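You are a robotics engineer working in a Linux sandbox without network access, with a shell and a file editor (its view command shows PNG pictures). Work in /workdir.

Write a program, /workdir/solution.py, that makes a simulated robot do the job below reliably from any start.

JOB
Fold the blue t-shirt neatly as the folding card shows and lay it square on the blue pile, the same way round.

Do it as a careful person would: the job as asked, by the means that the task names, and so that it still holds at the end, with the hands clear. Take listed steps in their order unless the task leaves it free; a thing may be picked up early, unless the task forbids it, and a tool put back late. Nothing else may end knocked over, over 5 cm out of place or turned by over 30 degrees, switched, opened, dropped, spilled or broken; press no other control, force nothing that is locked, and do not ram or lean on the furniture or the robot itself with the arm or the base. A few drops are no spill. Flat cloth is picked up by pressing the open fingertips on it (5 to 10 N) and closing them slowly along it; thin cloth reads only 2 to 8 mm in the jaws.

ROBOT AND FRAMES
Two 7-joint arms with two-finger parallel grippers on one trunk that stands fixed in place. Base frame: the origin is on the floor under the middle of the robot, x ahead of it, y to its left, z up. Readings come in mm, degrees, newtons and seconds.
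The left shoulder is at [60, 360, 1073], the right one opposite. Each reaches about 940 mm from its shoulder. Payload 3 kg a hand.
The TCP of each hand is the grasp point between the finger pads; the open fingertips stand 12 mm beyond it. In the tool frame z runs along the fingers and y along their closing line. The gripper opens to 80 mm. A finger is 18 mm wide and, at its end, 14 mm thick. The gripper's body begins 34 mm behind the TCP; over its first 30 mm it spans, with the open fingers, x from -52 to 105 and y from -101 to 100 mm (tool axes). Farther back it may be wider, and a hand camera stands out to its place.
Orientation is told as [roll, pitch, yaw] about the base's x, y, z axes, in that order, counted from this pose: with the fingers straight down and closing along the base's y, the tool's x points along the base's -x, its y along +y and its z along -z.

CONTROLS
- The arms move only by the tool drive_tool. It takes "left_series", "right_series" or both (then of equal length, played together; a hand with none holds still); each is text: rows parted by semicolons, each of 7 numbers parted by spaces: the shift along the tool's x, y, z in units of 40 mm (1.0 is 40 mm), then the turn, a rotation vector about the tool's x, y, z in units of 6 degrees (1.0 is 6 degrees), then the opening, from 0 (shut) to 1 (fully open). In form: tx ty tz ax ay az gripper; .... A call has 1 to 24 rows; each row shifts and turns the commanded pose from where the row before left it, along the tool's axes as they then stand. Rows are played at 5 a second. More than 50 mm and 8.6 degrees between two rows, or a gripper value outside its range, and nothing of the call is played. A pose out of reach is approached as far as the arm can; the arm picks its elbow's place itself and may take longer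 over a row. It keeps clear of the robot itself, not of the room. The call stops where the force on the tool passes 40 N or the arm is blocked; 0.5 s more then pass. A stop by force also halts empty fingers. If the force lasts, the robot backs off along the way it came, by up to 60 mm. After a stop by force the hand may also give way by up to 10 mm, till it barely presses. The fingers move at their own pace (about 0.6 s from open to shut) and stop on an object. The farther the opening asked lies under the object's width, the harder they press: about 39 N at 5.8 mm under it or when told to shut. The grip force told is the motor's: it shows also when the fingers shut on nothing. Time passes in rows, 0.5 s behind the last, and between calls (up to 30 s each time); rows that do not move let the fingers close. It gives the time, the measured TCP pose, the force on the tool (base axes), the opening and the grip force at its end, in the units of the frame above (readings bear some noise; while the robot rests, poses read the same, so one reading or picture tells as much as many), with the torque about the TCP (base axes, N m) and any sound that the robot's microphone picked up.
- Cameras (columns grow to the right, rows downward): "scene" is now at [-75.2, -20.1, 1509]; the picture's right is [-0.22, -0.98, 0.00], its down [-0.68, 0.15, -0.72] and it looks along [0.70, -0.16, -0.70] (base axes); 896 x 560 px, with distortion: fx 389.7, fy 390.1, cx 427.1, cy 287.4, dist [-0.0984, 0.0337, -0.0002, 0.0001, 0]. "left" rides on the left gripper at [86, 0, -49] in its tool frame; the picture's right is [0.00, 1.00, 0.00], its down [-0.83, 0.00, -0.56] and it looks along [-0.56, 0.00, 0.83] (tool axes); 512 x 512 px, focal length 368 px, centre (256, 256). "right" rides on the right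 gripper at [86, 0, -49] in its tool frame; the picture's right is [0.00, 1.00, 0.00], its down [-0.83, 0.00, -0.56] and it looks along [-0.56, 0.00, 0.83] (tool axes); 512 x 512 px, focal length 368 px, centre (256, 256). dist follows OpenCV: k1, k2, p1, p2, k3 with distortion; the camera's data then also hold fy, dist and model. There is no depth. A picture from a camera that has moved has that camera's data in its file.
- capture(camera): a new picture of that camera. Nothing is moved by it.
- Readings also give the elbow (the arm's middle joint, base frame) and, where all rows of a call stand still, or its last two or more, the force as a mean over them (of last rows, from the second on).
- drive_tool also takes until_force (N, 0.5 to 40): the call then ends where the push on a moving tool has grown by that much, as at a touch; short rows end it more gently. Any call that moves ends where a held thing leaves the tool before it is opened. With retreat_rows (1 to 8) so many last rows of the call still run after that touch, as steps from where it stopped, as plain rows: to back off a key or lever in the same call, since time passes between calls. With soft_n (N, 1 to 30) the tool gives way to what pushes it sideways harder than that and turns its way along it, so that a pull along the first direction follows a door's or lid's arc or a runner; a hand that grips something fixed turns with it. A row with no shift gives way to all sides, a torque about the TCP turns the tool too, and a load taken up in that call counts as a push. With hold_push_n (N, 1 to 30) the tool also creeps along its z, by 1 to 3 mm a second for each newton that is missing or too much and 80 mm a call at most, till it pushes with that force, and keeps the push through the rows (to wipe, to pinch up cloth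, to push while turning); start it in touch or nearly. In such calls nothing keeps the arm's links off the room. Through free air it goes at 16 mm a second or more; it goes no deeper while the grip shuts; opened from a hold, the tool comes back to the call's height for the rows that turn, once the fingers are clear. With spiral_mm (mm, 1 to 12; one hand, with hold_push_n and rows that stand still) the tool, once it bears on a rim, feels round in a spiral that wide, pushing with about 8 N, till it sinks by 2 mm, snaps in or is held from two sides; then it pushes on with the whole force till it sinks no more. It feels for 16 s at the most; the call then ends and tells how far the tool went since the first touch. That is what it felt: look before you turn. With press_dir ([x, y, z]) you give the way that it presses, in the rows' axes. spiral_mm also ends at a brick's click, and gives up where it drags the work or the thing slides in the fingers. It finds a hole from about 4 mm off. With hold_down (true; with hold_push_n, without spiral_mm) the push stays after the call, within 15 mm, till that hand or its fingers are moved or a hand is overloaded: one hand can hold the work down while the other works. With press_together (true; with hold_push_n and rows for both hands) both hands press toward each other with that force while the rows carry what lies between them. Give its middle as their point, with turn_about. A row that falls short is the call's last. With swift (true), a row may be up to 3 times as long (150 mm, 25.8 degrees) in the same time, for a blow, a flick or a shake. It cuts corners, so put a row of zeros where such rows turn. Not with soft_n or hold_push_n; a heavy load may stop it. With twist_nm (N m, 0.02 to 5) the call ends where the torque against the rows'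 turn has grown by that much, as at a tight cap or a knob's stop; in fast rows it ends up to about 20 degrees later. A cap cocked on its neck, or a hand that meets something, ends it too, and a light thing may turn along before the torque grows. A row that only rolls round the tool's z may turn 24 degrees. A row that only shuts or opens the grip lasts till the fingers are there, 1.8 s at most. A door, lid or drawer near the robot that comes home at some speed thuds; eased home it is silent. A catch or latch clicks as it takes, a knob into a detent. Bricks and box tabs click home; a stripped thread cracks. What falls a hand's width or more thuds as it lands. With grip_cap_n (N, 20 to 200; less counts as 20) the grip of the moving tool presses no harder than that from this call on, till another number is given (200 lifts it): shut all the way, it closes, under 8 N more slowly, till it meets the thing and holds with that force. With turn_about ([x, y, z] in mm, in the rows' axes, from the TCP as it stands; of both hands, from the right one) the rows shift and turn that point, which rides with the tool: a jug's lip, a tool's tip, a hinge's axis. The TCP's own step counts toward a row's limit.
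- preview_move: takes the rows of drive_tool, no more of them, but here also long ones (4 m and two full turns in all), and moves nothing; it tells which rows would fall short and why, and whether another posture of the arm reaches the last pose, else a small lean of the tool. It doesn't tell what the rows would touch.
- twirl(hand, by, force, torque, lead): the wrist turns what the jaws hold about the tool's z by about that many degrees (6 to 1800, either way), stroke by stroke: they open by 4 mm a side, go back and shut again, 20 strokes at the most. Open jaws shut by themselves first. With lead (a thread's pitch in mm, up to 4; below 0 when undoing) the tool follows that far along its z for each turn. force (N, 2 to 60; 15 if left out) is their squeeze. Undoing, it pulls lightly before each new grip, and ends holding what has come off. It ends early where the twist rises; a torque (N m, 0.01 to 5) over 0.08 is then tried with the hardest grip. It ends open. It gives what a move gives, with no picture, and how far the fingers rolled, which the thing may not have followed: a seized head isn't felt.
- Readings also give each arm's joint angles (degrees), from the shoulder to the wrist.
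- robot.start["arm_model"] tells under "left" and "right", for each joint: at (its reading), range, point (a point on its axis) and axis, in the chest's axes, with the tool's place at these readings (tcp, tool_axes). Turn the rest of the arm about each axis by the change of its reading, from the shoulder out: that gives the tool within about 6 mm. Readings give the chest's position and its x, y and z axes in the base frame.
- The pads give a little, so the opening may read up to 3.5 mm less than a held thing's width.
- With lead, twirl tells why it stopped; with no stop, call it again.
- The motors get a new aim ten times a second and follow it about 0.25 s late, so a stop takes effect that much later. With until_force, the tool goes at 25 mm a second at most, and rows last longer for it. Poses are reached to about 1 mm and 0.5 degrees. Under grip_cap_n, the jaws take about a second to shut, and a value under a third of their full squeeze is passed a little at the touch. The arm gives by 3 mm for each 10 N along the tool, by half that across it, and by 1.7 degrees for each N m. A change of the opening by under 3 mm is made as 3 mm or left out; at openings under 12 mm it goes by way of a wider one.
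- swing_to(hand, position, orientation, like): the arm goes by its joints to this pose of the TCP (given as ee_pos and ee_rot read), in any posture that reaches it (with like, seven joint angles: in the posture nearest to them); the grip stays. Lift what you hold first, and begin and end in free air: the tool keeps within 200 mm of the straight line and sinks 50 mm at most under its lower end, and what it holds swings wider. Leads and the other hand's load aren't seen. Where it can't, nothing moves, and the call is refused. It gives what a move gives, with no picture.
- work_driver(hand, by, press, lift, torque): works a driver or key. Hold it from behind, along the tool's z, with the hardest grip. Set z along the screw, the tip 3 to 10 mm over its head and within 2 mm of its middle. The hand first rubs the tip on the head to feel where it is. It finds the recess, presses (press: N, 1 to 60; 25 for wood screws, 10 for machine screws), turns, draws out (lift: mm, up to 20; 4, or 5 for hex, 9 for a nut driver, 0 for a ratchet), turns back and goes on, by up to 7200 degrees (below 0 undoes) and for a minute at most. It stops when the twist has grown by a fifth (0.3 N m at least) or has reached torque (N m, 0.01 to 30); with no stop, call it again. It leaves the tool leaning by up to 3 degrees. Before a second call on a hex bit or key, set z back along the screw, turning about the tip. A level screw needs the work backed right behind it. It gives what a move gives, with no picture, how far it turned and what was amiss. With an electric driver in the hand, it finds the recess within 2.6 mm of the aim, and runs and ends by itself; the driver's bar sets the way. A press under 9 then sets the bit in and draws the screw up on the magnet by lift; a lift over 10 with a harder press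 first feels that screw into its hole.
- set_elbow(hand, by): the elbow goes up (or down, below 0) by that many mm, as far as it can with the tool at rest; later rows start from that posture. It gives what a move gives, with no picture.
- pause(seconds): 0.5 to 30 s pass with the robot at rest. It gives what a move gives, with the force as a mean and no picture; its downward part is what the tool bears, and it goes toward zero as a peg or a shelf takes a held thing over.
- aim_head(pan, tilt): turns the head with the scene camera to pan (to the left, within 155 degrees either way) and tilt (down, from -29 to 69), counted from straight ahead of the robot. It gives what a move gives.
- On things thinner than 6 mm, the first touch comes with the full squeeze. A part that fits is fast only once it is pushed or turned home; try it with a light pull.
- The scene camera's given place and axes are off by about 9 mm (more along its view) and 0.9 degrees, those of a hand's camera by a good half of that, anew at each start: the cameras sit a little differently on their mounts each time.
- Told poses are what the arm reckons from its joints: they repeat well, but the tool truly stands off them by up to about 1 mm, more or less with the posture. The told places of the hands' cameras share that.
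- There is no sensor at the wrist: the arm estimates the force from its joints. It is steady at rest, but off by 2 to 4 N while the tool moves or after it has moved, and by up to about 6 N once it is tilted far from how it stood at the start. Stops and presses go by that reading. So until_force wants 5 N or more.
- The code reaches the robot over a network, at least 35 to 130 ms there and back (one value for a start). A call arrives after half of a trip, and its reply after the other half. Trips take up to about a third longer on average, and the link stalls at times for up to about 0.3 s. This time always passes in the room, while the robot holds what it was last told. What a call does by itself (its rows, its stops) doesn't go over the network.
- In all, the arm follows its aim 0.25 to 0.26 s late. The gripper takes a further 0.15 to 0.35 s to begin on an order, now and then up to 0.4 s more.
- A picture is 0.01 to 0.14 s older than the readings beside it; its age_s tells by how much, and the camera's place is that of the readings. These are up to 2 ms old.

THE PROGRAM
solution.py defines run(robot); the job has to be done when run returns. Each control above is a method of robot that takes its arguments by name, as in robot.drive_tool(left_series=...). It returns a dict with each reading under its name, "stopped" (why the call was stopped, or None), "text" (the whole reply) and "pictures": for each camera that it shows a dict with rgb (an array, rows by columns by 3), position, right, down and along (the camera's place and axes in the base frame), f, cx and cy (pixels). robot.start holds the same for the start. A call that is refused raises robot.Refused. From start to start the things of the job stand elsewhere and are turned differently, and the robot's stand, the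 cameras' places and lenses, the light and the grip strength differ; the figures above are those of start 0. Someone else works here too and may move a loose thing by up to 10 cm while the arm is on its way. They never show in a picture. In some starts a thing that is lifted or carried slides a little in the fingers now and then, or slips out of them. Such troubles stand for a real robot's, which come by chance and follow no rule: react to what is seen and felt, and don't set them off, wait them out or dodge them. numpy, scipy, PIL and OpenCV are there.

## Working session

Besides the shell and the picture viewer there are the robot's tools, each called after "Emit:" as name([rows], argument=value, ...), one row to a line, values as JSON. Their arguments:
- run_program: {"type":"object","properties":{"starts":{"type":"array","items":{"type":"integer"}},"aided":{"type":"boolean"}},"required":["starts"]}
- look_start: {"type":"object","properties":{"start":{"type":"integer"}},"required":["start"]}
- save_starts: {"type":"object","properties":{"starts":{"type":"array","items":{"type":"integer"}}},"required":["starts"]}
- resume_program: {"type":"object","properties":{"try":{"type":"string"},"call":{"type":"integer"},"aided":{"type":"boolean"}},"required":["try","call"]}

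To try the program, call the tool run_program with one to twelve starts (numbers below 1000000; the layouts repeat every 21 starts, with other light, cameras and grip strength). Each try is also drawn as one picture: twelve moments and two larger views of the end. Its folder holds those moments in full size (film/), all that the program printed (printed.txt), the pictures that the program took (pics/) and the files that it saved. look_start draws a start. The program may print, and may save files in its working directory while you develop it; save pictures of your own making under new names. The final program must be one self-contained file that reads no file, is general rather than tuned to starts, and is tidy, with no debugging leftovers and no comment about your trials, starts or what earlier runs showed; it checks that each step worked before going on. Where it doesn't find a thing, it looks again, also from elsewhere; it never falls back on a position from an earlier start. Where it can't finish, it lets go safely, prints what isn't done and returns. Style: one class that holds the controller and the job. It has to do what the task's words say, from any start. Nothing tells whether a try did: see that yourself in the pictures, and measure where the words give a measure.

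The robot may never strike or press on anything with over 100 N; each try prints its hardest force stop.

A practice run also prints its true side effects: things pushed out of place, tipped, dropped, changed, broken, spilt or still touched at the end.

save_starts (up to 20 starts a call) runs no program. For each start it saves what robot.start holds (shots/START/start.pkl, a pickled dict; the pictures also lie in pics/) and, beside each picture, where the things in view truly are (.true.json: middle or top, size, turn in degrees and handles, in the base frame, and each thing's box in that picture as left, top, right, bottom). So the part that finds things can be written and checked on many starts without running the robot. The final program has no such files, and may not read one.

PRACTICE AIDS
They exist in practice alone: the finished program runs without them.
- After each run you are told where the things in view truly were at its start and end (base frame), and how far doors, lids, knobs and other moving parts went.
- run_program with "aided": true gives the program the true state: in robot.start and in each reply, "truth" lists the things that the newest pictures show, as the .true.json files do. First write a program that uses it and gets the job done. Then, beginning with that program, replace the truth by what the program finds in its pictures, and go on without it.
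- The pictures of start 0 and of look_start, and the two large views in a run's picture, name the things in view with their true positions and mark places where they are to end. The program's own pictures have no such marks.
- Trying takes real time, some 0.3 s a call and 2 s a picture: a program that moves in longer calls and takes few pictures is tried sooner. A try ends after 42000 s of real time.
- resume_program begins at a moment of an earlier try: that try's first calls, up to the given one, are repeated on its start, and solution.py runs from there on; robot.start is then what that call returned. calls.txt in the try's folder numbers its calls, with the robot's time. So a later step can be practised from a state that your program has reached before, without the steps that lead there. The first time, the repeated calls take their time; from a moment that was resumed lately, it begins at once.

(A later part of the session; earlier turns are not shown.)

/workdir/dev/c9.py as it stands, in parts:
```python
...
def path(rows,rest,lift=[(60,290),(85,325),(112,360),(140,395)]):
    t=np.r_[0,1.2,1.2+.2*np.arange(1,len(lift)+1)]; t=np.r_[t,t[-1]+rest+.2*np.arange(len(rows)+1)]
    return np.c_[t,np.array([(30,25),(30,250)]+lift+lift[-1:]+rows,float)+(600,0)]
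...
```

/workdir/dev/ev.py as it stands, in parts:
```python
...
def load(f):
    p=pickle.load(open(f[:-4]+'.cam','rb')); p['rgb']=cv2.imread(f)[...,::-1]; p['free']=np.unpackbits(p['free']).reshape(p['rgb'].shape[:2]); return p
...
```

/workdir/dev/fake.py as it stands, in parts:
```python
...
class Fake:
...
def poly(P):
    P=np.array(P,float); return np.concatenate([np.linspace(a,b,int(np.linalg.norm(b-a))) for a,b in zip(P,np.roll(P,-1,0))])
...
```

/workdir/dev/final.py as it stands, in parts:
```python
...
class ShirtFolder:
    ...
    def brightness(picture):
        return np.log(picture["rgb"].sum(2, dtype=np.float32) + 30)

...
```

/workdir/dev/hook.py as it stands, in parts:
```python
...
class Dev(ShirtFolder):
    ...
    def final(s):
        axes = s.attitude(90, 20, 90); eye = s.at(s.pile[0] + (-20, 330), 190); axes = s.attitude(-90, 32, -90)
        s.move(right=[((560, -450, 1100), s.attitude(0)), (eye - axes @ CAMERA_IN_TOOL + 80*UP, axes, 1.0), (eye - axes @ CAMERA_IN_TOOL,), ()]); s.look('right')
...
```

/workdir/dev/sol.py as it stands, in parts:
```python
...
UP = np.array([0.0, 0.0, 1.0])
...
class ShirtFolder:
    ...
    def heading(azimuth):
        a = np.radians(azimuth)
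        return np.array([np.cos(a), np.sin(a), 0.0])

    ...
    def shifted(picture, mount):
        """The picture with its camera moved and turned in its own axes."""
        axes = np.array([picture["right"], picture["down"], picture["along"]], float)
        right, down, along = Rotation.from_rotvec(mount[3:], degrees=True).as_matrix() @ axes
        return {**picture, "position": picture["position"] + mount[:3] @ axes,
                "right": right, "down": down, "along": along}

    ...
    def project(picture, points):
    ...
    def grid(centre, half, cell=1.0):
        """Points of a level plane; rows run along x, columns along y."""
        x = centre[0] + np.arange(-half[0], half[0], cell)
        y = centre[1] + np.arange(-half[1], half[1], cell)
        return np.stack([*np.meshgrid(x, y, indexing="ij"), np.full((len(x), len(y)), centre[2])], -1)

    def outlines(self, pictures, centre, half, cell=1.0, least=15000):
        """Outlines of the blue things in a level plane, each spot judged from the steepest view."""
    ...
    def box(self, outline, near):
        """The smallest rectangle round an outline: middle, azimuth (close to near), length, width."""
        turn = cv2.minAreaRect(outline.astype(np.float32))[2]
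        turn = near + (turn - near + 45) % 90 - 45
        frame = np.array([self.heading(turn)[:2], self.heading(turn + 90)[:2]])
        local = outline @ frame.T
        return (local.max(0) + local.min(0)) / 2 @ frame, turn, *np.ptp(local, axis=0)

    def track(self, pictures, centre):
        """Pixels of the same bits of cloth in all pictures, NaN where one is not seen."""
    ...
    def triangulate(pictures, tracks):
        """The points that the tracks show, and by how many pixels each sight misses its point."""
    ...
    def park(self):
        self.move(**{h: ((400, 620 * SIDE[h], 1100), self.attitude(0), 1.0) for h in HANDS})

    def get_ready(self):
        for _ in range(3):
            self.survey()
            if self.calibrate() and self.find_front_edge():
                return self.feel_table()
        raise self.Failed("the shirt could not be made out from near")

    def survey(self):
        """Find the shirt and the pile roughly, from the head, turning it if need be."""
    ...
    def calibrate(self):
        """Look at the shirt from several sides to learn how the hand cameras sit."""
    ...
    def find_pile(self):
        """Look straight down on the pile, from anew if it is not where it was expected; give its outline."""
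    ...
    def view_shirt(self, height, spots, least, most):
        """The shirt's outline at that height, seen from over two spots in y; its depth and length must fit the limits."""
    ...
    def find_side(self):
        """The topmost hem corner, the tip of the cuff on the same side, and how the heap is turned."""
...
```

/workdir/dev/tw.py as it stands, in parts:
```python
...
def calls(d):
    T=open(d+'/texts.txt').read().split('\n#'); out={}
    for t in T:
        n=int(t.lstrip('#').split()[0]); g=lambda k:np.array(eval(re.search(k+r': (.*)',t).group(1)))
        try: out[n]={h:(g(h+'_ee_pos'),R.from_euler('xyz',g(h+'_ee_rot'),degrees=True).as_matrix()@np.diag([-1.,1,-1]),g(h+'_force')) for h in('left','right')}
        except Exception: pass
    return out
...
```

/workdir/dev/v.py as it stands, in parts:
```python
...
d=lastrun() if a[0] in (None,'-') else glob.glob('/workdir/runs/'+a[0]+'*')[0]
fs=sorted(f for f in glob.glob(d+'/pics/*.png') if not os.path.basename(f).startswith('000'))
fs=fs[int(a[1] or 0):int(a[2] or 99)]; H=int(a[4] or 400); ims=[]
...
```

```bash
cd /workdir; cat > dev/cmp.py <<'EOF'
"""sol.py against final.py under the fake robot"""
import sys; sys.path.insert(0,'/workdir'); sys.path.insert(0,'/workdir/dev')
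import numpy as np, os, importlib
import fake
from fake import poly
def go(mod,edge):
    S=importlib.import_module(mod); fake.S=S
    r=fake.Fake(); calls=[]; d=r.drive_tool
    def spy(**k): calls.append(k); return d(**k)
    r.drive_tool=spy
    s=S.ShirtFolder(r); s.edge=edge; s.pile=(np.array([770.,-680]),5.,353,282); s.pile_face=775
    s.find_side=lambda:(np.array([853.,81]),np.array([645.,-200]),10.)
    n=edge+27; V=[poly([(590,305),(950,305),(975,-120),(955,-275),(800,-355),(590,-330)]),poly([(n,342),(n+276,342),(n+280,-345),(n+6,-345)]),poly([(n,345),(n+276,345),(n+276,6),(n,0)])]
    s.view_shirt=lambda *a:V.pop(0); s.find_tip=lambda h,xy,*a:xy
    s.find_pile=lambda:(setattr(s,'pile',(s.pile[0],20. if s.pile[0][1]>-400 else 3.,353,282)),setattr(s,'pile_face',s.pile_face+11*(getattr(s,'pile_top',None) is not None)),poly([(-130,-100),(100,-100),(100,100),(-130,100)])+s.pile[0])[2]; s.park()
    marks=[]
    for n_ in 'take_side spread fold_near_side fold_far_side fold_hem fetch_pile lay_on_pile return_pile finish withdraw'.split():
        getattr(s,n_)(); marks.append((n_,len(calls)))
    return calls,marks
for edge in (560,510):
    a,ma=go('sol',edge); b,mb=go('final',edge); print(ma); print(mb)
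    for i,(x,y) in enumerate(zip(a,b)):
        if x.keys()!=y.keys(): print(i,'keys',list(x),list(y)); continue
        for k in x:
            if 'series' in k:
                X,Y=(np.array([r.split() for r in v[k].split(';')],float) for v in (x,y))
                if X.shape!=Y.shape: print(i,k,X.shape,Y.shape)
                elif abs(X-Y).max()>2e-3: print(i,k,abs(X-Y).max(0).round(3))
            elif x[k]!=y[k]: print(i,k,x[k],y[k])
EOF
python dev/cmp.py 2>&1 | tail -60
```

```text
[('take_side', 6), ('spread', 8), ('fold_near_side', 11), ('fold_far_side', 20), ('fold_hem', 46), ('fetch_pile', 54), ('lay_on_pile', 91), ('return_pile', 96), ('finish', 106), ('withdraw', 108)]
[('take_side', 6), ('spread', 8), ('fold_near_side', 11), ('fold_far_side', 20), ('fold_hem', 46), ('fetch_pile', 54), ('lay_on_pile', 91), ('return_pile', 96), ('finish', 106), ('withdraw', 108)]
[('take_side', 6), ('spread', 8), ('fold_near_side', 11), ('fold_far_side', 20), ('fold_hem', 46), ('fetch_pile', 54), ('lay_on_pile', 91), ('return_pile', 96), ('finish', 106), ('withdraw', 108)]
[('take_side', 6), ('spread', 8), ('fold_near_side', 11), ('fold_far_side', 20), ('fold_hem', 46), ('fetch_pile', 54), ('lay_on_pile', 91), ('return_pile', 96), ('finish', 106), ('withdraw', 108)]
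```

```bash
cd /workdir; ls runs/041_start110 | head -50; ls runs/041_start110/pics | head -80; head -30 runs/041_start110/calls.txt | cut -c1-200; cat runs/041_start110/printed.txt | head
```

```text
calls.txt
film
film.png
log.txt
pics
printed.txt
solution.py
state023.pkl
state029.pkl
state030.pkl
state033.pkl
state034.pkl
state035.pkl
state036.pkl
state038.pkl
state039.pkl
state042.pkl
state043.pkl
state044.pkl
state047.pkl
state048.pkl
state049.pkl
state050.pkl
state051.pkl
state052.pkl
state053.pkl
state057.pkl
state059.pkl
state060.pkl
state062.pkl
state063.pkl
state065.pkl
state066.pkl
state068.pkl
state069.pkl
state070.pkl
state071.pkl
state072.pkl
state073.pkl
state085.pkl
state090.pkl
state094.pkl
state096.pkl
state097.pkl
state099.pkl
state100.pkl
state102.pkl
state103.pkl
state106.pkl
state107.pkl
000_left.json
000_left.png
000_right.json
000_right.png
000_scene.json
000_scene.png
002_scene.json
002_scene.png
004_left.json
004_left.png
005_right.json
005_right.png
007_left.json
007_left.png
008_right.json
008_right.png
011_left.json
011_left.png
012_right.json
012_right.png
014_left.json
014_left.png
015_right.json
015_right.png
017_left.json
017_left.png
018_right.json
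018_right.png
021_left.json
021_left.png
022_right.json
022_right.png
028_left.json
028_left.png
029_right.json
029_right.png
031_right.json
031_right.png
037_left.json
037_left.png
038_right.json
038_right.png
048_left.json
048_left.png
049_right.json
049_right.png
054_left.json
054_left.png
055_right.json
055_right.png
067_left.json
067_left.png
068_right.json
068_right.png
075_right.json
075_right.png
083_left.json
083_left.png
095_right.json
095_right.png
098_right.json
098_right.png
107_right.json
107_right.png
109_right.json
109_right.png
113_left.json
113_left.png
114_right.json
114_right.png
119_right.json
119_right.png
128_left.json
128_left.png
138_right.json
138_right.png
141_right.json
141_right.png
155_right.json
155_right.png
1 1.9 s drive_tool
2 2.0 s capture
3 4.5 s drive_tool
4 4.6 s capture
5 4.6 s capture
6 6.0 s drive_tool
7 6.0 s capture
8 6.1 s capture
9 7.6 s drive_tool
10 7.7 s capture
11 7.7 s capture
12 9.0 s drive_tool
13 9.1 s capture
14 9.1 s capture
15 10.7 s drive_tool
16 10.7 s capture
17 10.8 s capture
18 12.9 s drive_tool
19 12.9 s capture
20 13.0 s capture
21 14.8 s drive_tool
22 17.5 s drive_tool
23 18.4 s drive_tool
24 20.2 s drive_tool
25 20.3 s capture
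26 20.3 s capture
27 21.5 s drive_tool
28 21.6 s capture
29 22.7 s drive_tool
30 23.6 s drive_tool
```

```bash
cd /workdir; cat runs/041_start110/pics/002_scene.json | head -c 900; echo; cat > dev/cmp2.py <<'EOF'
import sys; sys.path.insert(0,'/workdir'); sys.path.insert(0,'/workdir/dev')
import numpy as np, os, importlib, json, cv2
import fake
np.set_printoptions(precision=2,suppress=True,legacy='1.25')
run='runs/041_start110/pics/'
def pic(n):
    j=json.load(open(run+n+'.json')); j={k:(np.array(v) if isinstance(v,list) else v) for k,v in j.items()}
    j['rgb']=cv2.imread(run+n+'.png')[...,::-1].copy(); return j
for mod in ('sol','final'):
    S=importlib.import_module(mod); fake.S=S
    r=fake.Fake()
    q='002_scene 004_left 005_right 007_left 008_right 011_left 012_right 014_left 015_right 017_left 018_right 021_left 022_right 028_left 029_right 048_left 049_right 067_left 068_right 095_right 098_right 113_left 114_right'.split()
    def cap(camera):
        n=q.pop(0); assert n.endswith(camera),(n,camera); return {'pictures':{camera:pic(n)}}
    r.capture=cap
    s=S.ShirtFolder(r); s.get_ready(); print(mod,s.edge,s.table,s.pile,s.mount)
    s.table=740.5
    print(s.find_side())
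    print(np.ptp(s.view_shirt(6, (190, -200), (250, 580), (520, 760)),axis=0))
    print(np.ptp(s.view_shirt(10, (230, -150), (235, 620), (340, 740)),axis=0))
    s.find_pile(); print(s.pile,s.pile_face)
EOF
python dev/cmp2.py 2>&1 | tail -30
```

```text
{"position": [-80.1, -29.4, 1505.6], "right": [-0.3311, -0.9436, 0.0001], "down": [-0.6846, 0.2401, -0.6882], "along": [0.6494, -0.2279, -0.7255], "f": 457.0, "cx": 427.1, "cy": 287.4, "fy": 457.6, "dist": [-0.0984, 0.0337, -0.0002, 0.0001, 0], "model": "radial", "age_s": 0.052}
sol 510.0 743.9605027507565 (array([ 725. , -728.5]), 0.0, 384.0, 303.0) {'left': array([-2.61,  1.94,  2.66, -0.22, -0.52,  0.44]), 'right': array([ 1.84, -2.94, -0.14,  0.28, -0.47, -0.66])}
(array([773.31,  28.11]), array([ 586.  , -263.96]), 14.384878766618426)
[336. 668.]
[270. 690.]
(array([ 708.69, -707.15]), 1.3322198390960693, 353.57881802002214, 284.4579720018994) 773.7202820280716
final 510.0 743.9605027507565 (array([ 725. , -728.5]), 0.0, 384.0, 303.0) {'left': array([-2.61,  1.94,  2.66, -0.22, -0.52,  0.44]), 'right': array([ 1.84, -2.94, -0.14,  0.28, -0.47, -0.66])}
(array([773.31,  28.11]), array([ 586.  , -263.96]), 14.384878766618426)
[336. 668.]
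[270. 690.]
(array([ 708.69, -707.15]), 1.3322198390960693, 353.57881802002214, 284.4579720018994) 773.7202820280716
```

```bash
cd /workdir; cp dev/final.py solution.py; cp dev/final.py dev/final_042.py
```

```text
(no output)
```

Emit:
run_program(starts=[300,301,302,303,304,305,306,307,308,309,310,311])

```text
start 300: the program ran to its end; ended at 245 s after 147 calls; force stops 0; side effects: none; picture: runs/042_start300/film.png
truly, at the start (base frame, mm): blue t-shirt middle [779.0, -184.0, 755.0], its own corners (two of the hem, then the upper outer ends) [[844.0, 89.0, 755.0], [815.0, 77.0, 742.0], [885.0, -73.0, 771.0], [647.0, -221.0, 751.0]], the middle of its top edge [806.0, -335.0, 747.0], 32% lying open
truly, at the end (base frame, mm): blue t-shirt middle [759.0, -664.0, 790.0], its own corners (two of the hem, then the upper outer ends) [[904.0, -611.0, 791.0], [889.0, -725.0, 792.0], [866.0, -689.0, 789.0], [820.0, -712.0, 804.0]], the middle of its top edge [935.0, -679.0, 781.0], 29% lying open

start 301: the program ran to its end; ended at 243 s after 140 calls; force stops 0; side effects: none; picture: runs/042_start301/film.png
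truly, at the start (base frame, mm): blue t-shirt middle [676.0, -253.0, 755.0], its own corners (two of the hem, then the upper outer ends) [[750.0, 17.0, 755.0], [721.0, 6.0, 742.0], [786.0, -146.0, 771.0], [543.0, -285.0, 751.0]], the middle of its top edge [698.0, -404.0, 747.0], 32% lying open
truly, at the end (base frame, mm): blue t-shirt middle [704.0, -703.0, 790.0], its own corners (two of the hem, then the upper outer ends) [[854.0, -593.0, 786.0], [851.0, -758.0, 784.0], [795.0, -723.0, 784.0], [774.0, -681.0, 799.0]], the middle of its top edge [880.0, -714.0, 781.0], 29% lying open

start 302: the program ran to its end; ended at 239 s after 141 calls; force stops 0; side effects: none; picture: runs/042_start302/film.png
truly, at the start (base frame, mm): blue t-shirt middle [745.0, -171.0, 755.0], its own corners (two of the hem, then the upper outer ends) [[782.0, 107.0, 755.0], [755.0, 92.0, 742.0], [840.0, -50.0, 771.0], [618.0, -221.0, 751.0]], the middle of its top edge [788.0, -318.0, 747.0], 32% lying open; folded blue t-shirt middle [760.0, -654.0, 769.0], turned -89.0 degrees
truly, at the end (base frame, mm): blue t-shirt middle [749.0, -649.0, 791.0], its own corners (two of the hem, then the upper outer ends) [[899.0, -559.0, 786.0], [894.0, -712.0, 792.0], [849.0, -669.0, 784.0], [831.0, -660.0, 796.0]], the middle of its top edge [919.0, -642.0, 781.0], 28% lying open

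start 303: the program ran to its end; ended at 220 s after 140 calls; force stops 0; side effects: none; picture: runs/042_start303/film.png
truly, at the start (base frame, mm): blue t-shirt middle [729.0, -205.0, 755.0], its own corners (two of the hem, then the upper outer ends) [[778.0, 71.0, 755.0], [750.0, 57.0, 742.0], [829.0, -88.0, 771.0], [599.0, -249.0, 751.0]], the middle of its top edge [765.0, -354.0, 747.0], 32% lying open
truly, at the end (base frame, mm): blue t-shirt middle [736.0, -752.0, 790.0], its own corners (two of the hem, then the upper outer ends) [[882.0, -678.0, 784.0], [894.0, -808.0, 785.0], [827.0, -774.0, 784.0], [812.0, -767.0, 802.0]], the middle of its top edge [912.0, -734.0, 782.0], 29% lying open

start 304: the program ran to its end; ended at 278 s after 158 calls; force stops 1, the hardest at 40 N; side effects: none; picture: runs/042_start304/film.png
truly, at the start (base frame, mm): blue t-shirt middle [760.0, -207.0, 755.0], its own corners (two of the hem, then the upper outer ends) [[842.0, 62.0, 755.0], [813.0, 52.0, 742.0], [874.0, -103.0, 771.0], [626.0, -234.0, 751.0]], the middle of its top edge [778.0, -358.0, 747.0], 32% lying open
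truly, at the end (base frame, mm): blue t-shirt middle [706.0, -663.0, 791.0], its own corners (two of the hem, then the upper outer ends) [[848.0, -604.0, 786.0], [850.0, -711.0, 787.0], [805.0, -700.0, 792.0], [796.0, -655.0, 789.0]], the middle of its top edge [888.0, -677.0, 781.0], 28% lying open

start 305: the program ran to its end; ended at 248 s after 140 calls; force stops 0; side effects: none; picture: runs/042_start305/film.png
truly, at the start (base frame, mm): blue t-shirt middle [711.0, -230.0, 755.0], its own corners (two of the hem, then the upper outer ends) [[756.0, 47.0, 755.0], [729.0, 33.0, 742.0], [809.0, -112.0, 771.0], [582.0, -276.0, 751.0]], the middle of its top edge [749.0, -378.0, 747.0], 32% lying open; folded blue t-shirt middle [752.0, -702.0, 769.0], turned -86.0 degrees
truly, at the end (base frame, mm): blue t-shirt middle [741.0, -701.0, 790.0], its own corners (two of the hem, then the upper outer ends) [[855.0, -592.0, 783.0], [893.0, -754.0, 784.0], [832.0, -708.0, 785.0], [836.0, -675.0, 794.0]], the middle of its top edge [926.0, -719.0, 782.0], 31% lying open

start 306: the program ran to its end; ended at 254 s after 144 calls; force stops 0; side effects: none; picture: runs/042_start306/film.png
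truly, at the start (base frame, mm): blue t-shirt middle [719.0, -277.0, 755.0], its own corners (two of the hem, then the upper outer ends) [[798.0, -8.0, 755.0], [769.0, -19.0, 742.0], [831.0, -172.0, 771.0], [586.0, -307.0, 751.0]], the middle of its top edge [739.0, -429.0, 747.0], 32% lying open
truly, at the end (base frame, mm): blue t-shirt middle [702.0, -780.0, 791.0], its own corners (two of the hem, then the upper outer ends) [[843.0, -708.0, 788.0], [859.0, -802.0, 783.0], [810.0, -769.0, 790.0], [760.0, -815.0, 797.0]], the middle of its top edge [881.0, -782.0, 781.0], 27% lying open

start 307: the program ran to its end; ended at 230 s after 139 calls; force stops 0; side effects: none; picture: runs/042_start307/film.png
truly, at the start (base frame, mm): blue t-shirt middle [755.0, -174.0, 755.0], its own corners (two of the hem, then the upper outer ends) [[794.0, 104.0, 755.0], [767.0, 89.0, 742.0], [851.0, -54.0, 771.0], [627.0, -223.0, 751.0]], the middle of its top edge [796.0, -321.0, 747.0], 31% lying open
truly, at the end (base frame, mm): blue t-shirt middle [744.0, -692.0, 790.0], its own corners (two of the hem, then the upper outer ends) [[888.0, -640.0, 784.0], [887.0, -739.0, 784.0], [847.0, -716.0, 793.0], [822.0, -708.0, 803.0]], the middle of its top edge [911.0, -670.0, 781.0], 27% lying open

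start 308: the program ran to its end; ended at 242 s after 150 calls; force stops 0; side effects: none; picture: runs/042_start308/film.png
truly, at the start (base frame, mm): blue t-shirt middle [722.0, -175.0, 755.0], its own corners (two of the hem, then the upper outer ends) [[793.0, 97.0, 755.0], [764.0, 85.0, 742.0], [831.0, -66.0, 771.0], [589.0, -208.0, 751.0]], the middle of its top edge [745.0, -325.0, 747.0], 32% lying open; folded blue t-shirt middle [760.0, -654.0, 769.0], turned -89.0 degrees; folded blue t-shirt middle [766.0, -662.0, 749.0], turned -91.0 degrees
truly, at the end (base frame, mm): blue t-shirt middle [743.0, -652.0, 791.0], its own corners (two of the hem, then the upper outer ends) [[870.0, -606.0, 790.0], [883.0, -700.0, 788.0], [858.0, -684.0, 790.0], [817.0, -661.0, 801.0]], the middle of its top edge [921.0, -639.0, 781.0], 28% lying open

start 309: the program ran to its end; ended at 257 s after 151 calls; force stops 1, the hardest at 40 N; side effects: none; picture: runs/042_start309/film.png
truly, at the start (base frame, mm): blue t-shirt middle [710.0, -250.0, 755.0], its own corners (two of the hem, then the upper outer ends) [[774.0, 23.0, 755.0], [746.0, 11.0, 742.0], [816.0, -139.0, 771.0], [578.0, -287.0, 751.0]], the middle of its top edge [738.0, -401.0, 747.0], 32% lying open
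truly, at the end (base frame, mm): blue t-shirt middle [697.0, -704.0, 790.0], its own corners (two of the hem, then the upper outer ends) [[829.0, -639.0, 786.0], [855.0, -746.0, 785.0], [805.0, -697.0, 785.0], [773.0, -715.0, 799.0]], the middle of its top edge [868.0, -709.0, 781.0], 28% lying open

start 310: the program ran to its end; ended at 236 s after 141 calls; force stops 0; side effects: none; picture: runs/042_start310/film.png
truly, at the start (base frame, mm): blue t-shirt middle [762.0, -154.0, 755.0], its own corners (two of the hem, then the upper outer ends) [[792.0, 125.0, 755.0], [765.0, 109.0, 742.0], [854.0, -31.0, 771.0], [636.0, -207.0, 751.0]], the middle of its top edge [809.0, -300.0, 747.0], 32% lying open
truly, at the end (base frame, mm): blue t-shirt middle [759.0, -667.0, 790.0], its own corners (two of the hem, then the upper outer ends) [[881.0, -562.0, 788.0], [913.0, -738.0, 785.0], [872.0, -695.0, 785.0], [852.0, -635.0, 792.0]], the middle of its top edge [941.0, -659.0, 781.0], 30% lying open

start 311: the program ran to its end; ended at 244 s after 140 calls; force stops 0; side effects: none; picture: runs/042_start311/film.png
truly, at the start (base frame, mm): blue t-shirt middle [734.0, -140.0, 755.0], its own corners (two of the hem, then the upper outer ends) [[799.0, 133.0, 755.0], [771.0, 121.0, 742.0], [841.0, -30.0, 771.0], [602.0, -177.0, 751.0]], the middle of its top edge [761.0, -291.0, 747.0], 32% lying open
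truly, at the end (base frame, mm): blue t-shirt middle [783.0, -673.0, 791.0], its own corners (two of the hem, then the upper outer ends) [[931.0, -623.0, 784.0], [907.0, -764.0, 784.0], [886.0, -703.0, 785.0], [860.0, -701.0, 797.0]], the middle of its top edge [965.0, -685.0, 781.0], 28% lying open
```

```bash
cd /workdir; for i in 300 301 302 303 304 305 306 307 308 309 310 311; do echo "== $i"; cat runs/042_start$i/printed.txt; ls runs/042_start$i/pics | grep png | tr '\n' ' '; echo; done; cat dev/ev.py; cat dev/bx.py
```

```text
== 300
000_left.png 000_right.png 000_scene.png 002_scene.png 004_left.png 005_right.png 007_left.png 008_right.png 011_left.png 012_right.png 014_left.png 015_right.png 017_left.png 018_right.png 021_left.png 022_right.png 028_left.png 029_right.png 032_right.png 047_left.png 048_right.png 062_left.png 063_right.png 095_right.png 097_right.png 107_right.png 109_right.png 111_left.png 112_right.png 134_right.png 136_right.png 156_right.png 158_right.png 172_right.png 174_right.png 
== 301
000_left.png 000_right.png 000_scene.png 002_scene.png 004_left.png 005_right.png 007_left.png 008_right.png 011_left.png 012_right.png 014_left.png 015_right.png 017_left.png 018_right.png 021_left.png 022_right.png 028_left.png 029_right.png 031_right.png 047_left.png 048_right.png 062_left.png 063_right.png 089_right.png 091_right.png 101_right.png 103_right.png 106_left.png 107_right.png 129_right.png 132_right.png 151_right.png 153_right.png 165_right.png 168_right.png 
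== 302
000_left.png 000_right.png 000_scene.png 002_scene.png 004_left.png 005_right.png 008_left.png 009_right.png 011_left.png 012_right.png 014_left.png 015_right.png 018_left.png 019_right.png 021_left.png 022_right.png 029_left.png 030_right.png 032_right.png 046_left.png 047_right.png 061_left.png 063_right.png 089_right.png 092_right.png 101_right.png 103_right.png 105_left.png 106_right.png 128_right.png 130_right.png 150_right.png 152_right.png 166_right.png 168_right.png 
== 303
000_left.png 000_right.png 000_scene.png 002_scene.png 004_left.png 005_right.png 007_left.png 008_right.png 011_left.png 012_right.png 014_left.png 015_right.png 017_left.png 018_right.png 021_left.png 022_right.png 028_left.png 029_right.png 031_right.png 046_left.png 047_right.png 063_left.png 064_right.png 088_right.png 091_right.png 100_right.png 102_right.png 106_left.png 107_right.png 129_right.png 131_right.png 150_right.png 152_right.png 165_right.png 167_right.png 
== 304
000_left.png 000_right.png 000_scene.png 002_scene.png 004_left.png 005_right.png 007_left.png 008_right.png 011_left.png 012_right.png 014_left.png 015_right.png 017_left.png 018_right.png 021_left.png 022_right.png 028_left.png 029_right.png 031_right.png 046_left.png 047_right.png 063_left.png 064_right.png 097_right.png 099_right.png 108_right.png 110_right.png 120_right.png 122_right.png 127_left.png 128_right.png 150_right.png 152_right.png 171_right.png 173_right.png 185_right.png 187_right.png 
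== 305
000_left.png 000_right.png 000_scene.png 002_scene.png 004_left.png 005_right.png 008_left.png 009_right.png 011_left.png 012_right.png 014_left.png 015_right.png 018_left.png 019_right.png 021_left.png 022_right.png 029_left.png 030_right.png 032_right.png 047_left.png 048_right.png 062_left.png 063_right.png 090_right.png 093_right.png 102_right.png 104_right.png 108_left.png 109_right.png 130_right.png 132_right.png 151_right.png 153_right.png 166_right.png 168_right.png 
== 306
000_left.png 000_right.png 000_scene.png 002_scene.png 004_left.png 005_right.png 007_left.png 008_right.png 011_left.png 012_right.png 014_left.png 015_right.png 017_left.png 018_right.png 021_left.png 022_right.png 028_left.png 029_right.png 031_right.png 047_left.png 048_right.png 062_left.png 063_right.png 088_right.png 091_right.png 093_right.png 095_right.png 105_right.png 107_right.png 112_left.png 113_right.png 134_right.png 136_right.png 155_right.png 157_right.png 170_right.png 172_right.png 
== 307
000_left.png 000_right.png 000_scene.png 002_scene.png 004_left.png 005_right.png 007_left.png 008_right.png 011_left.png 012_right.png 014_left.png 015_right.png 017_left.png 018_right.png 021_left.png 022_right.png 028_left.png 029_right.png 032_right.png 046_left.png 047_right.png 062_left.png 063_right.png 087_right.png 090_right.png 099_right.png 101_right.png 105_left.png 106_right.png 127_right.png 130_right.png 149_right.png 151_right.png 164_right.png 166_right.png 
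== 308
000_left.png 000_right.png 000_scene.png 002_scene.png 004_left.png 005_right.png 008_left.png 009_right.png 011_left.png 012_right.png 014_left.png 015_right.png 017_left.png 018_right.png 021_left.png 022_right.png 028_left.png 029_right.png 031_right.png 046_left.png 047_right.png 062_left.png 063_right.png 088_right.png 090_right.png 100_right.png 102_right.png 111_right.png 113_right.png 117_left.png 118_right.png 139_right.png 141_right.png 160_right.png 162_right.png 174_right.png 176_right.png 
== 309
000_left.png 000_right.png 000_scene.png 002_scene.png 004_left.png 005_right.png 007_left.png 008_right.png 011_left.png 012_right.png 014_left.png 015_right.png 017_left.png 018_right.png 021_left.png 022_right.png 028_left.png 029_right.png 032_right.png 047_left.png 048_right.png 062_left.png 063_right.png 088_right.png 091_right.png 100_right.png 102_right.png 111_right.png 114_right.png 117_left.png 118_right.png 142_right.png 144_right.png 163_right.png 165_right.png 178_right.png 180_right.png 
== 310
000_left.png 000_right.png 000_scene.png 002_scene.png 004_left.png 005_right.png 007_left.png 008_right.png 011_left.png 012_right.png 014_left.png 015_right.png 017_left.png 018_right.png 021_left.png 022_right.png 028_left.png 029_right.png 032_right.png 046_left.png 047_right.png 063_left.png 064_right.png 089_right.png 091_right.png 101_right.png 103_right.png 107_left.png 108_right.png 131_right.png 133_right.png 152_right.png 154_right.png 167_right.png 169_right.png 
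== 311
000_left.png 000_right.png 000_scene.png 002_scene.png 004_left.png 005_right.png 007_left.png 008_right.png 011_left.png 012_right.png 014_left.png 015_right.png 017_left.png 018_right.png 021_left.png 022_right.png 028_left.png 029_right.png 031_right.png 045_left.png 047_right.png 062_left.png 063_right.png 088_right.png 091_right.png 100_right.png 102_right.png 106_left.png 107_right.png 128_right.png 130_right.png 149_right.png 151_right.png 164_right.png 166_right.png 
"""top views and height maps in the pile's frame: ev.py batch [cols]"""
import os,sys,glob,pickle,cv2,re,numpy as np
exec(open('dev/sol.py').read())
def load(f):
    p=pickle.load(open(f[:-4]+'.cam','rb')); p['rgb']=cv2.imread(f)[...,::-1]; p['free']=np.unpackbits(p['free']).reshape(p['rgb'].shape[:2]); return p
s=ShirtFolder.__new__(ShirtFolder); tiles=[]; hts=[]
for d in sorted(glob.glob('runs/%s_start*'%sys.argv[1]),key=lambda d:int(d.split('start')[1])):
    fs=sorted(glob.glob(d+'/v/*_%s_right.jpg'%os.environ.get('TAG','returnpile'))); L=open(d+'/log.txt').read().split('\n')
    l=[l for l in L if {'findpile':'== find_pile','checkstack':'== lay_on_pile'}.get(os.environ.get('TAG'),'== return_pile') in l and 'folded blue' in l or '== final' in l]
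    if len(fs)<2 or not l: print(d,'unfinished'); continue
    l=l[0]
    pc=[np.array(eval(m)) for m in re.findall(r'folded blue (\[.*?\])',l)]; yaw=[float(m) for m in re.findall(r'folded blue \[.*?\]/(\S+)',l)]
    k=int(np.argmax([p[2] for p in pc])); pc=pc[k]; yaw=yaw[k]+90
    P=[load(fs[-1]),load(fs[-2])]; A=np.array([s.heading(yaw),s.heading(yaw+90),UP]); flat=s.grid((0,0,0),(225,180))@A+(pc[0],pc[1],0)
    zs=np.arange(765,835,1.5); cost=[]
    for z in zs:
        v=[]
        for p in P:
            g=cv2.remap(np.log(p['rgb'].sum(2,dtype=np.float32)+30),s.project(p,flat+z*UP),None,cv2.INTER_LINEAR); g=cv2.GaussianBlur(g,(0,0),.9); g-=cv2.GaussianBlur(g,(0,0),4); v.append(g/np.sqrt(cv2.GaussianBlur(g*g,(0,0),5)+1e-6))
        cost.append(cv2.GaussianBlur(v[0]*v[1],(0,0),7))
    cost=np.array(cost); H=zs[cost.argmax(0)]-779; q=cost.max(0)
    px=s.project(P[0],flat+792*UP); im=cv2.remap(np.ascontiguousarray(P[0]['rgb'][...,::-1]),px,None,cv2.INTER_LINEAR); im=cv2.convertScaleAbs(im,alpha=190/np.percentile(im[100:350,80:280,0],60))
    o=(s.outlines(P[:1],np.array([pc[0],pc[1],792.]),(250,220),least=50000)[0]-pc[:2])@A[:2,:2].T
    m=np.zeros(H.shape,np.uint8); cv2.fillPoly(m,[(o[:,::-1]+(180,225)).astype(np.int32)],1)
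    ok=(cv2.erode(m,np.ones((15,15)))>0)&(q>.3)
    col=cv2.applyColorMap(np.clip(H*255/45,0,255).astype(np.uint8),cv2.COLORMAP_JET)*ok[...,None]
    for t in (im,col): cv2.rectangle(t,(180-143,225-186),(180+143,225+186),(0,255,255),1)
    top=int(re.search(r'top(\d+)',l).group(1))-779; med=np.median(H[ok]); neck=(np.array(eval(re.search(r'neck(\S+)',l).group(1)))-pc)@A.T
    side=lambda sg:np.array([(sg*o[abs(o[:,0]-x)<3,1]).max() for x in range(-160,110,10)]); le,ri=side(1),side(-1)
    ne=np.array([o[abs(o[:,1]-y)<3,0].min() for y in range(-110,111,10)])
    par=' '.join(re.findall(r": ([-\d.]+)[,}]",L[0][L[0].find('),')+1:]))
    print('%-4s %-22s med %2.0f p99 %2.0f top %2d up %2.0f | near %4.0f/%4.0f neck %3.0f,%3.0f | left %3.0f/%3.0f right %3.0f/%3.0f'%(d.split('start')[1],par,med,np.percentile(H[ok],99),top,top-med,np.median(ne),ne.min(),*neck[:2],np.median(le),le.max(),np.median(ri),ri.max()))
    for t,out in ((im,tiles),(col,hts)):
        t=np.ascontiguousarray(t[::-1,::-1]).astype(np.uint8); cv2.putText(t,d.split('start')[1]+' ('+par+') up %.0f'%(top-med),(5,20),0,.55,(0,0,255) if out is tiles else (255,255,255),2); out.append(t)
for out,f,sc in ((tiles,'a',.9),(hts,'b',.6)):
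    while len(out)%6: out.append(out[0]*0)
    cv2.imwrite('pics/%s.jpg'%f,cv2.resize(np.vstack([np.hstack(out[i:i+6]) for i in range(0,len(out),6)]),None,fx=sc,fy=sc,interpolation=cv2.INTER_AREA))
"""true corners of the laid shirt in the top slab's frame"""
import sys,glob,re,numpy as np
for b in sys.argv[1:]:
  for d in sorted(glob.glob('runs/%s_start*'%b),key=lambda d:int(d.split('start')[1])):
    L=[l for l in open(d+'/log.txt').read().split('\n') if '== final' in l or '== return_pile' in l or '== finish' in l]
    if not L: continue
    l=[l for l in L if 'folded blue' in l and 'box' in l]
    if not l: continue
    l=l[-1]
    pc=[np.array(eval(m)) for m in re.findall(r'folded blue (\[.*?\])',l)]; yaw=[float(m) for m in re.findall(r'folded blue \[.*?\]/(\S+)',l)]
    k=int(np.argmax([p[2] for p in pc])); pc=pc[k]; a=np.radians(yaw[k]+90); A=np.array([[np.cos(a),np.sin(a),0],[-np.sin(a),np.cos(a),0],[0,0,1]])
    B=(np.array(eval(re.search(r'box(\S+)',l).group(1)))-pc)@A.T-(0,0,10); B=sorted(B.tolist(),key=lambda p:(p[0]<0,p[1]<0)); B=np.array(B)
    O=(np.array(eval(re.search(r'own(\S+)',l).group(1)))-pc)@A.T
    print(d[5:].ljust(13),' '.join('(%4.0f %4.0f %3.0f)'%tuple(p) for p in B),'Wfar %3.0f Wnear %3.0f'%(B[0,1]-B[1,1],B[2,1]-B[3,1]),'hem',O[:2,:2].round().astype(int).tolist(),'cuffs',O[2:,:2].round().astype(int).tolist())
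```

View /workdir/runs/042_start300/film.png

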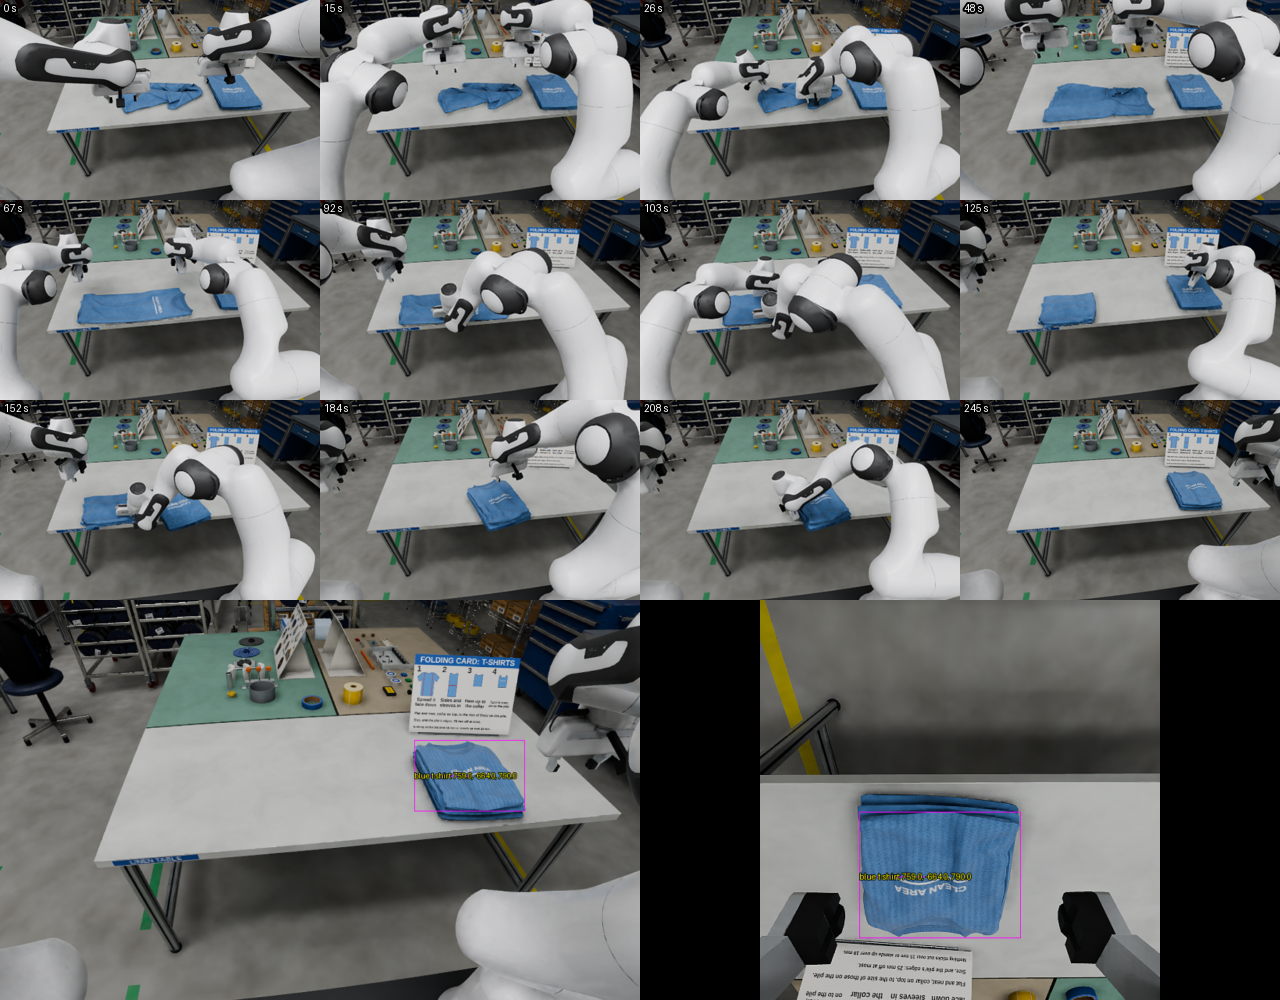

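```bash
cd /workdir; cat > dev/ev2.py <<'EOF'
"""unaided runs: top views, height maps and edges against the pile.  ev2.py batch"""
import sys; sys.path.insert(0,'/workdir'); sys.path.insert(0,'/workdir/dev')
import numpy as np, os, json, cv2, glob, pickle
import fake, final as S
fake.S=S; UP=S.UP
def pic(f):
    j=json.load(open(f[:-4]+'.json')); j={k:(np.array(v) if isinstance(v,list) else v) for k,v in j.items()}
    j['rgb']=cv2.imread(f)[...,::-1].copy(); j['free']=np.ones(j['rgb'].shape[:2],np.uint8); return j
def heights(s,P,flat):
    zs=np.arange(745,835,1.5); cost=[]
    for z in zs:
        v=[]
        for p in P:
            g=cv2.remap(s.brightness(p),s.project(p,flat+z*UP),None,cv2.INTER_LINEAR); g=cv2.GaussianBlur(g,(0,0),.9); g-=cv2.GaussianBlur(g,(0,0),4); v.append(g/np.sqrt(cv2.GaussianBlur(g*g,(0,0),5)+1e-6))
        cost.append(cv2.GaussianBlur(v[0]*v[1],(0,0),7))
    cost=np.array(cost); return zs[cost.argmax(0)],cost.max(0)
def face(s,P,c):
    c=np.array([c[0],c[1],780.]); t=s.track(P,c); c[2]=np.median(s.triangulate(P,t)[0][:,2]); return c
rows={k:[] for k in 'abcd'}
for d in sorted(glob.glob('runs/%s_start*'%sys.argv[1]),key=lambda d:int(d.split('start')[1])):
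    name=d.split('start')[1]; fs=sorted(glob.glob(d+'/pics/*.png'))[3:]
    r=fake.Fake(); q=list(fs); r.capture=lambda camera:{'pictures':{camera:pic(q.pop(0))}}
    s=S.ShirtFolder(r)
    if os.path.exists(d+'/mount.pkl'): s.mount=pickle.load(open(d+'/mount.pkl','rb'))
    else: s.survey(); s.calibrate(); pickle.dump(s.mount,open(d+'/mount.pkl','wb'))
    s.table=740.
    lefts=[i for i,f in enumerate(fs) if 'left' in f]; k=lefts[-1]
    def pair(i): return [s.shifted(pic(f),s.mount['right']) for f in (fs[i+1],fs[i])]
    def under(P): return (P[0]['position']+(15,20,0))[:2]
    def outline(P,c): return s.outlines(P[:1],c,(270,220),least=50000)[0]
    j=k
    while 'left' in fs[j-2]: j-=2
    P=pair(j-2); c=face(s,P,under(P)); bare=c[2]; pile=s.box(outline(P,c))
    first=[i for i in range(lefts[-2]+2,k) if 'right' in fs[i]]
    P=pair(k+2); c=face(s,P,under(P)); 
    out=[]
    for tag,P in (('laid',pair(k+2)),('end',pair(len(fs)-2))):
        c=face(s,P,under(P)); o=outline(P,c); b=s.box(o)
        mid,turn=(pile[0],pile[1]) if tag=='laid' else b[:2]
        A=np.array([s.heading(turn),s.heading(turn+90),UP]); flat=s.grid((0,0,0),(225,180))@A+(*mid,0)
        H,qq=heights(s,P,flat); H=H-bare
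        im=cv2.remap(np.ascontiguousarray(P[0]['rgb'][...,::-1]),s.project(P[0],flat+c[2]*UP),None,cv2.INTER_LINEAR); im=cv2.convertScaleAbs(im,alpha=190/np.percentile(im[100:350,80:280,0],60))
        o=(o-mid)@A[:2,:2].T
        m=np.zeros(H.shape,np.uint8); cv2.fillPoly(m,[(o[:,::-1]+(180,225)).astype(np.int32)],1)
        ok=(cv2.erode(m,np.ones((15,15)))>0)&(qq>.3)
        col=cv2.applyColorMap(np.clip(H*255/50,0,255).astype(np.uint8),cv2.COLORMAP_JET)*ok[...,None]
        for t in (im,col): cv2.rectangle(t,(180-142,225-178),(180+142,225+178),(0,255,255),1)
        med=np.median(H[ok]); p99=np.percentile(H[ok],99)
        side=lambda sg:np.array([(sg*o[abs(o[:,0]-x)<3,1]).max() for x in range(-150,120,10)]); le,ri=side(1),side(-1)
        ne=np.array([o[abs(o[:,1]-y)<3,0].min() for y in range(-110,111,10)])
        out.append('%s %3.0fx%3.0f turn %4.1f med %2.0f p99 %2.0f near %4.0f/%4.0f far %3.0f L %3.0f/%3.0f R %3.0f/%3.0f'%(tag,b[2],b[3],b[1]-turn if tag=='laid' else b[1],med,p99,np.median(ne),ne.min(),o[:,0].max(),np.median(le),le.max(),np.median(ri),ri.max()))
        for t,key in zip((im,col),'ab' if tag=='laid' else 'cd'):
            t=np.ascontiguousarray(t[::-1,::-1]).astype(np.uint8); cv2.putText(t,name,(5,20),0,.7,(0,0,255) if key in 'ac' else (255,255,255),2); rows[key].append(t)
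    print(name,'pile %3.0fx%3.0f'%pile[2:],'|',' | '.join(out),flush=True)
for f,out in rows.items():
    while len(out)%6: out.append(out[0]*0)
    sc=.9 if f in 'ac' else .6
    cv2.imwrite('pics/%s.jpg'%f,cv2.resize(np.vstack([np.hstack(out[i:i+6]) for i in range(0,len(out),6)]),None,fx=sc,fy=sc,interpolation=cv2.INTER_AREA))
EOF
time python dev/ev2.py 042
```

```text
300 pile 355x284 | laid 357x280 turn -0.5 med 28 p99 43 near -168/-170 far 185 L 133/136 R 129/145 | end 355x281 turn -2.5 med 28 p99 51 near -175/-178 far 178 L 140/141 R 129/140
301 pile 355x285 | laid 354x290 turn  0.3 med 32 p99 48 near -175/-176 far 178 L 136/142 R 141/148 | end 357x296 turn  1.7 med 24 p99 62 near -178/-179 far 179 L 143/148 R 139/148
302 pile 355x285 | laid 348x278 turn  1.9 med 35 p99 47 near -173/-180 far 172 L 137/146 R 124/132 | end 353x280 turn  4.0 med 29 p99 57 near -172/-176 far 176 L 136/140 R 131/140
303 pile 359x287 | laid 353x281 turn  1.0 med 34 p99 49 near -178/-180 far 176 L 131/136 R 140/146 | end 362x288 turn  4.3 med 28 p99 61 near -178/-181 far 181 L 141/144 R 134/144
304 pile 356x288 | laid 351x273 turn -1.6 med 35 p99 50 near -166/-169 far 184 L 131/139 R 132/141 | end 356x275 turn  0.0 med 30 p99 61 near -176/-178 far 178 L 136/138 R 130/138
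305 pile 359x288 | laid 361x292 turn  0.4 med 33 p99 53 near -177/-179 far 182 L 142/146 R 138/146 | end 362x295 turn  0.0 med 32 p99 65 near -179/-181 far 181 L 140/148 R 146/148
306 pile 357x286 | laid 344x273 turn  1.5 med 39 p99 53 near -177/-180 far 168 L 130/138 R 123/131 | end 355x277 turn  3.0 med 32 p99 65 near -175/-178 far 178 L 133/139 R 126/134
307 pile 353x284 | laid 345x276 turn  0.5 med 33 p99 47 near -173/-176 far 169 L 128/132 R 133/145 | end 351x285 turn  4.3 med 26 p99 38 near -171/-175 far 175 L 141/142 R 129/143
308 pile 355x285 | laid 350x281 turn  3.7 med 35 p99 49 near -178/-184 far 174 L 140/149 R 123/132 | end 357x282 turn  6.3 med 29 p99 62 near -177/-178 far 179 L 139/141 R 127/141
309 pile 359x288 | laid 352x306 turn  4.0 med 31 p99 43 near -180/-188 far 177 L 137/158 R 137/146 | end 355x303 turn  5.6 med 26 p99 61 near -175/-177 far 177 L 143/152 R 134/151
310 pile 356x285 | laid 355x305 turn  3.3 med 29 p99 46 near -173/-177 far 187 L 146/159 R 133/142 | end 361x304 turn  5.6 med 28 p99 64 near -178/-181 far 181 L 144/152 R 141/151
311 pile 354x284 | laid 353x285 turn  4.0 med 35 p99 48 near -179/-185 far 177 L 139/150 R 124/133 | end 367x281 turn -7.1 med 24 p99 63 near -182/-183 far 183 L 135/141 R 133/141
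real	1m1.078s
user	0m48.600s
sys	0m14.828s
```

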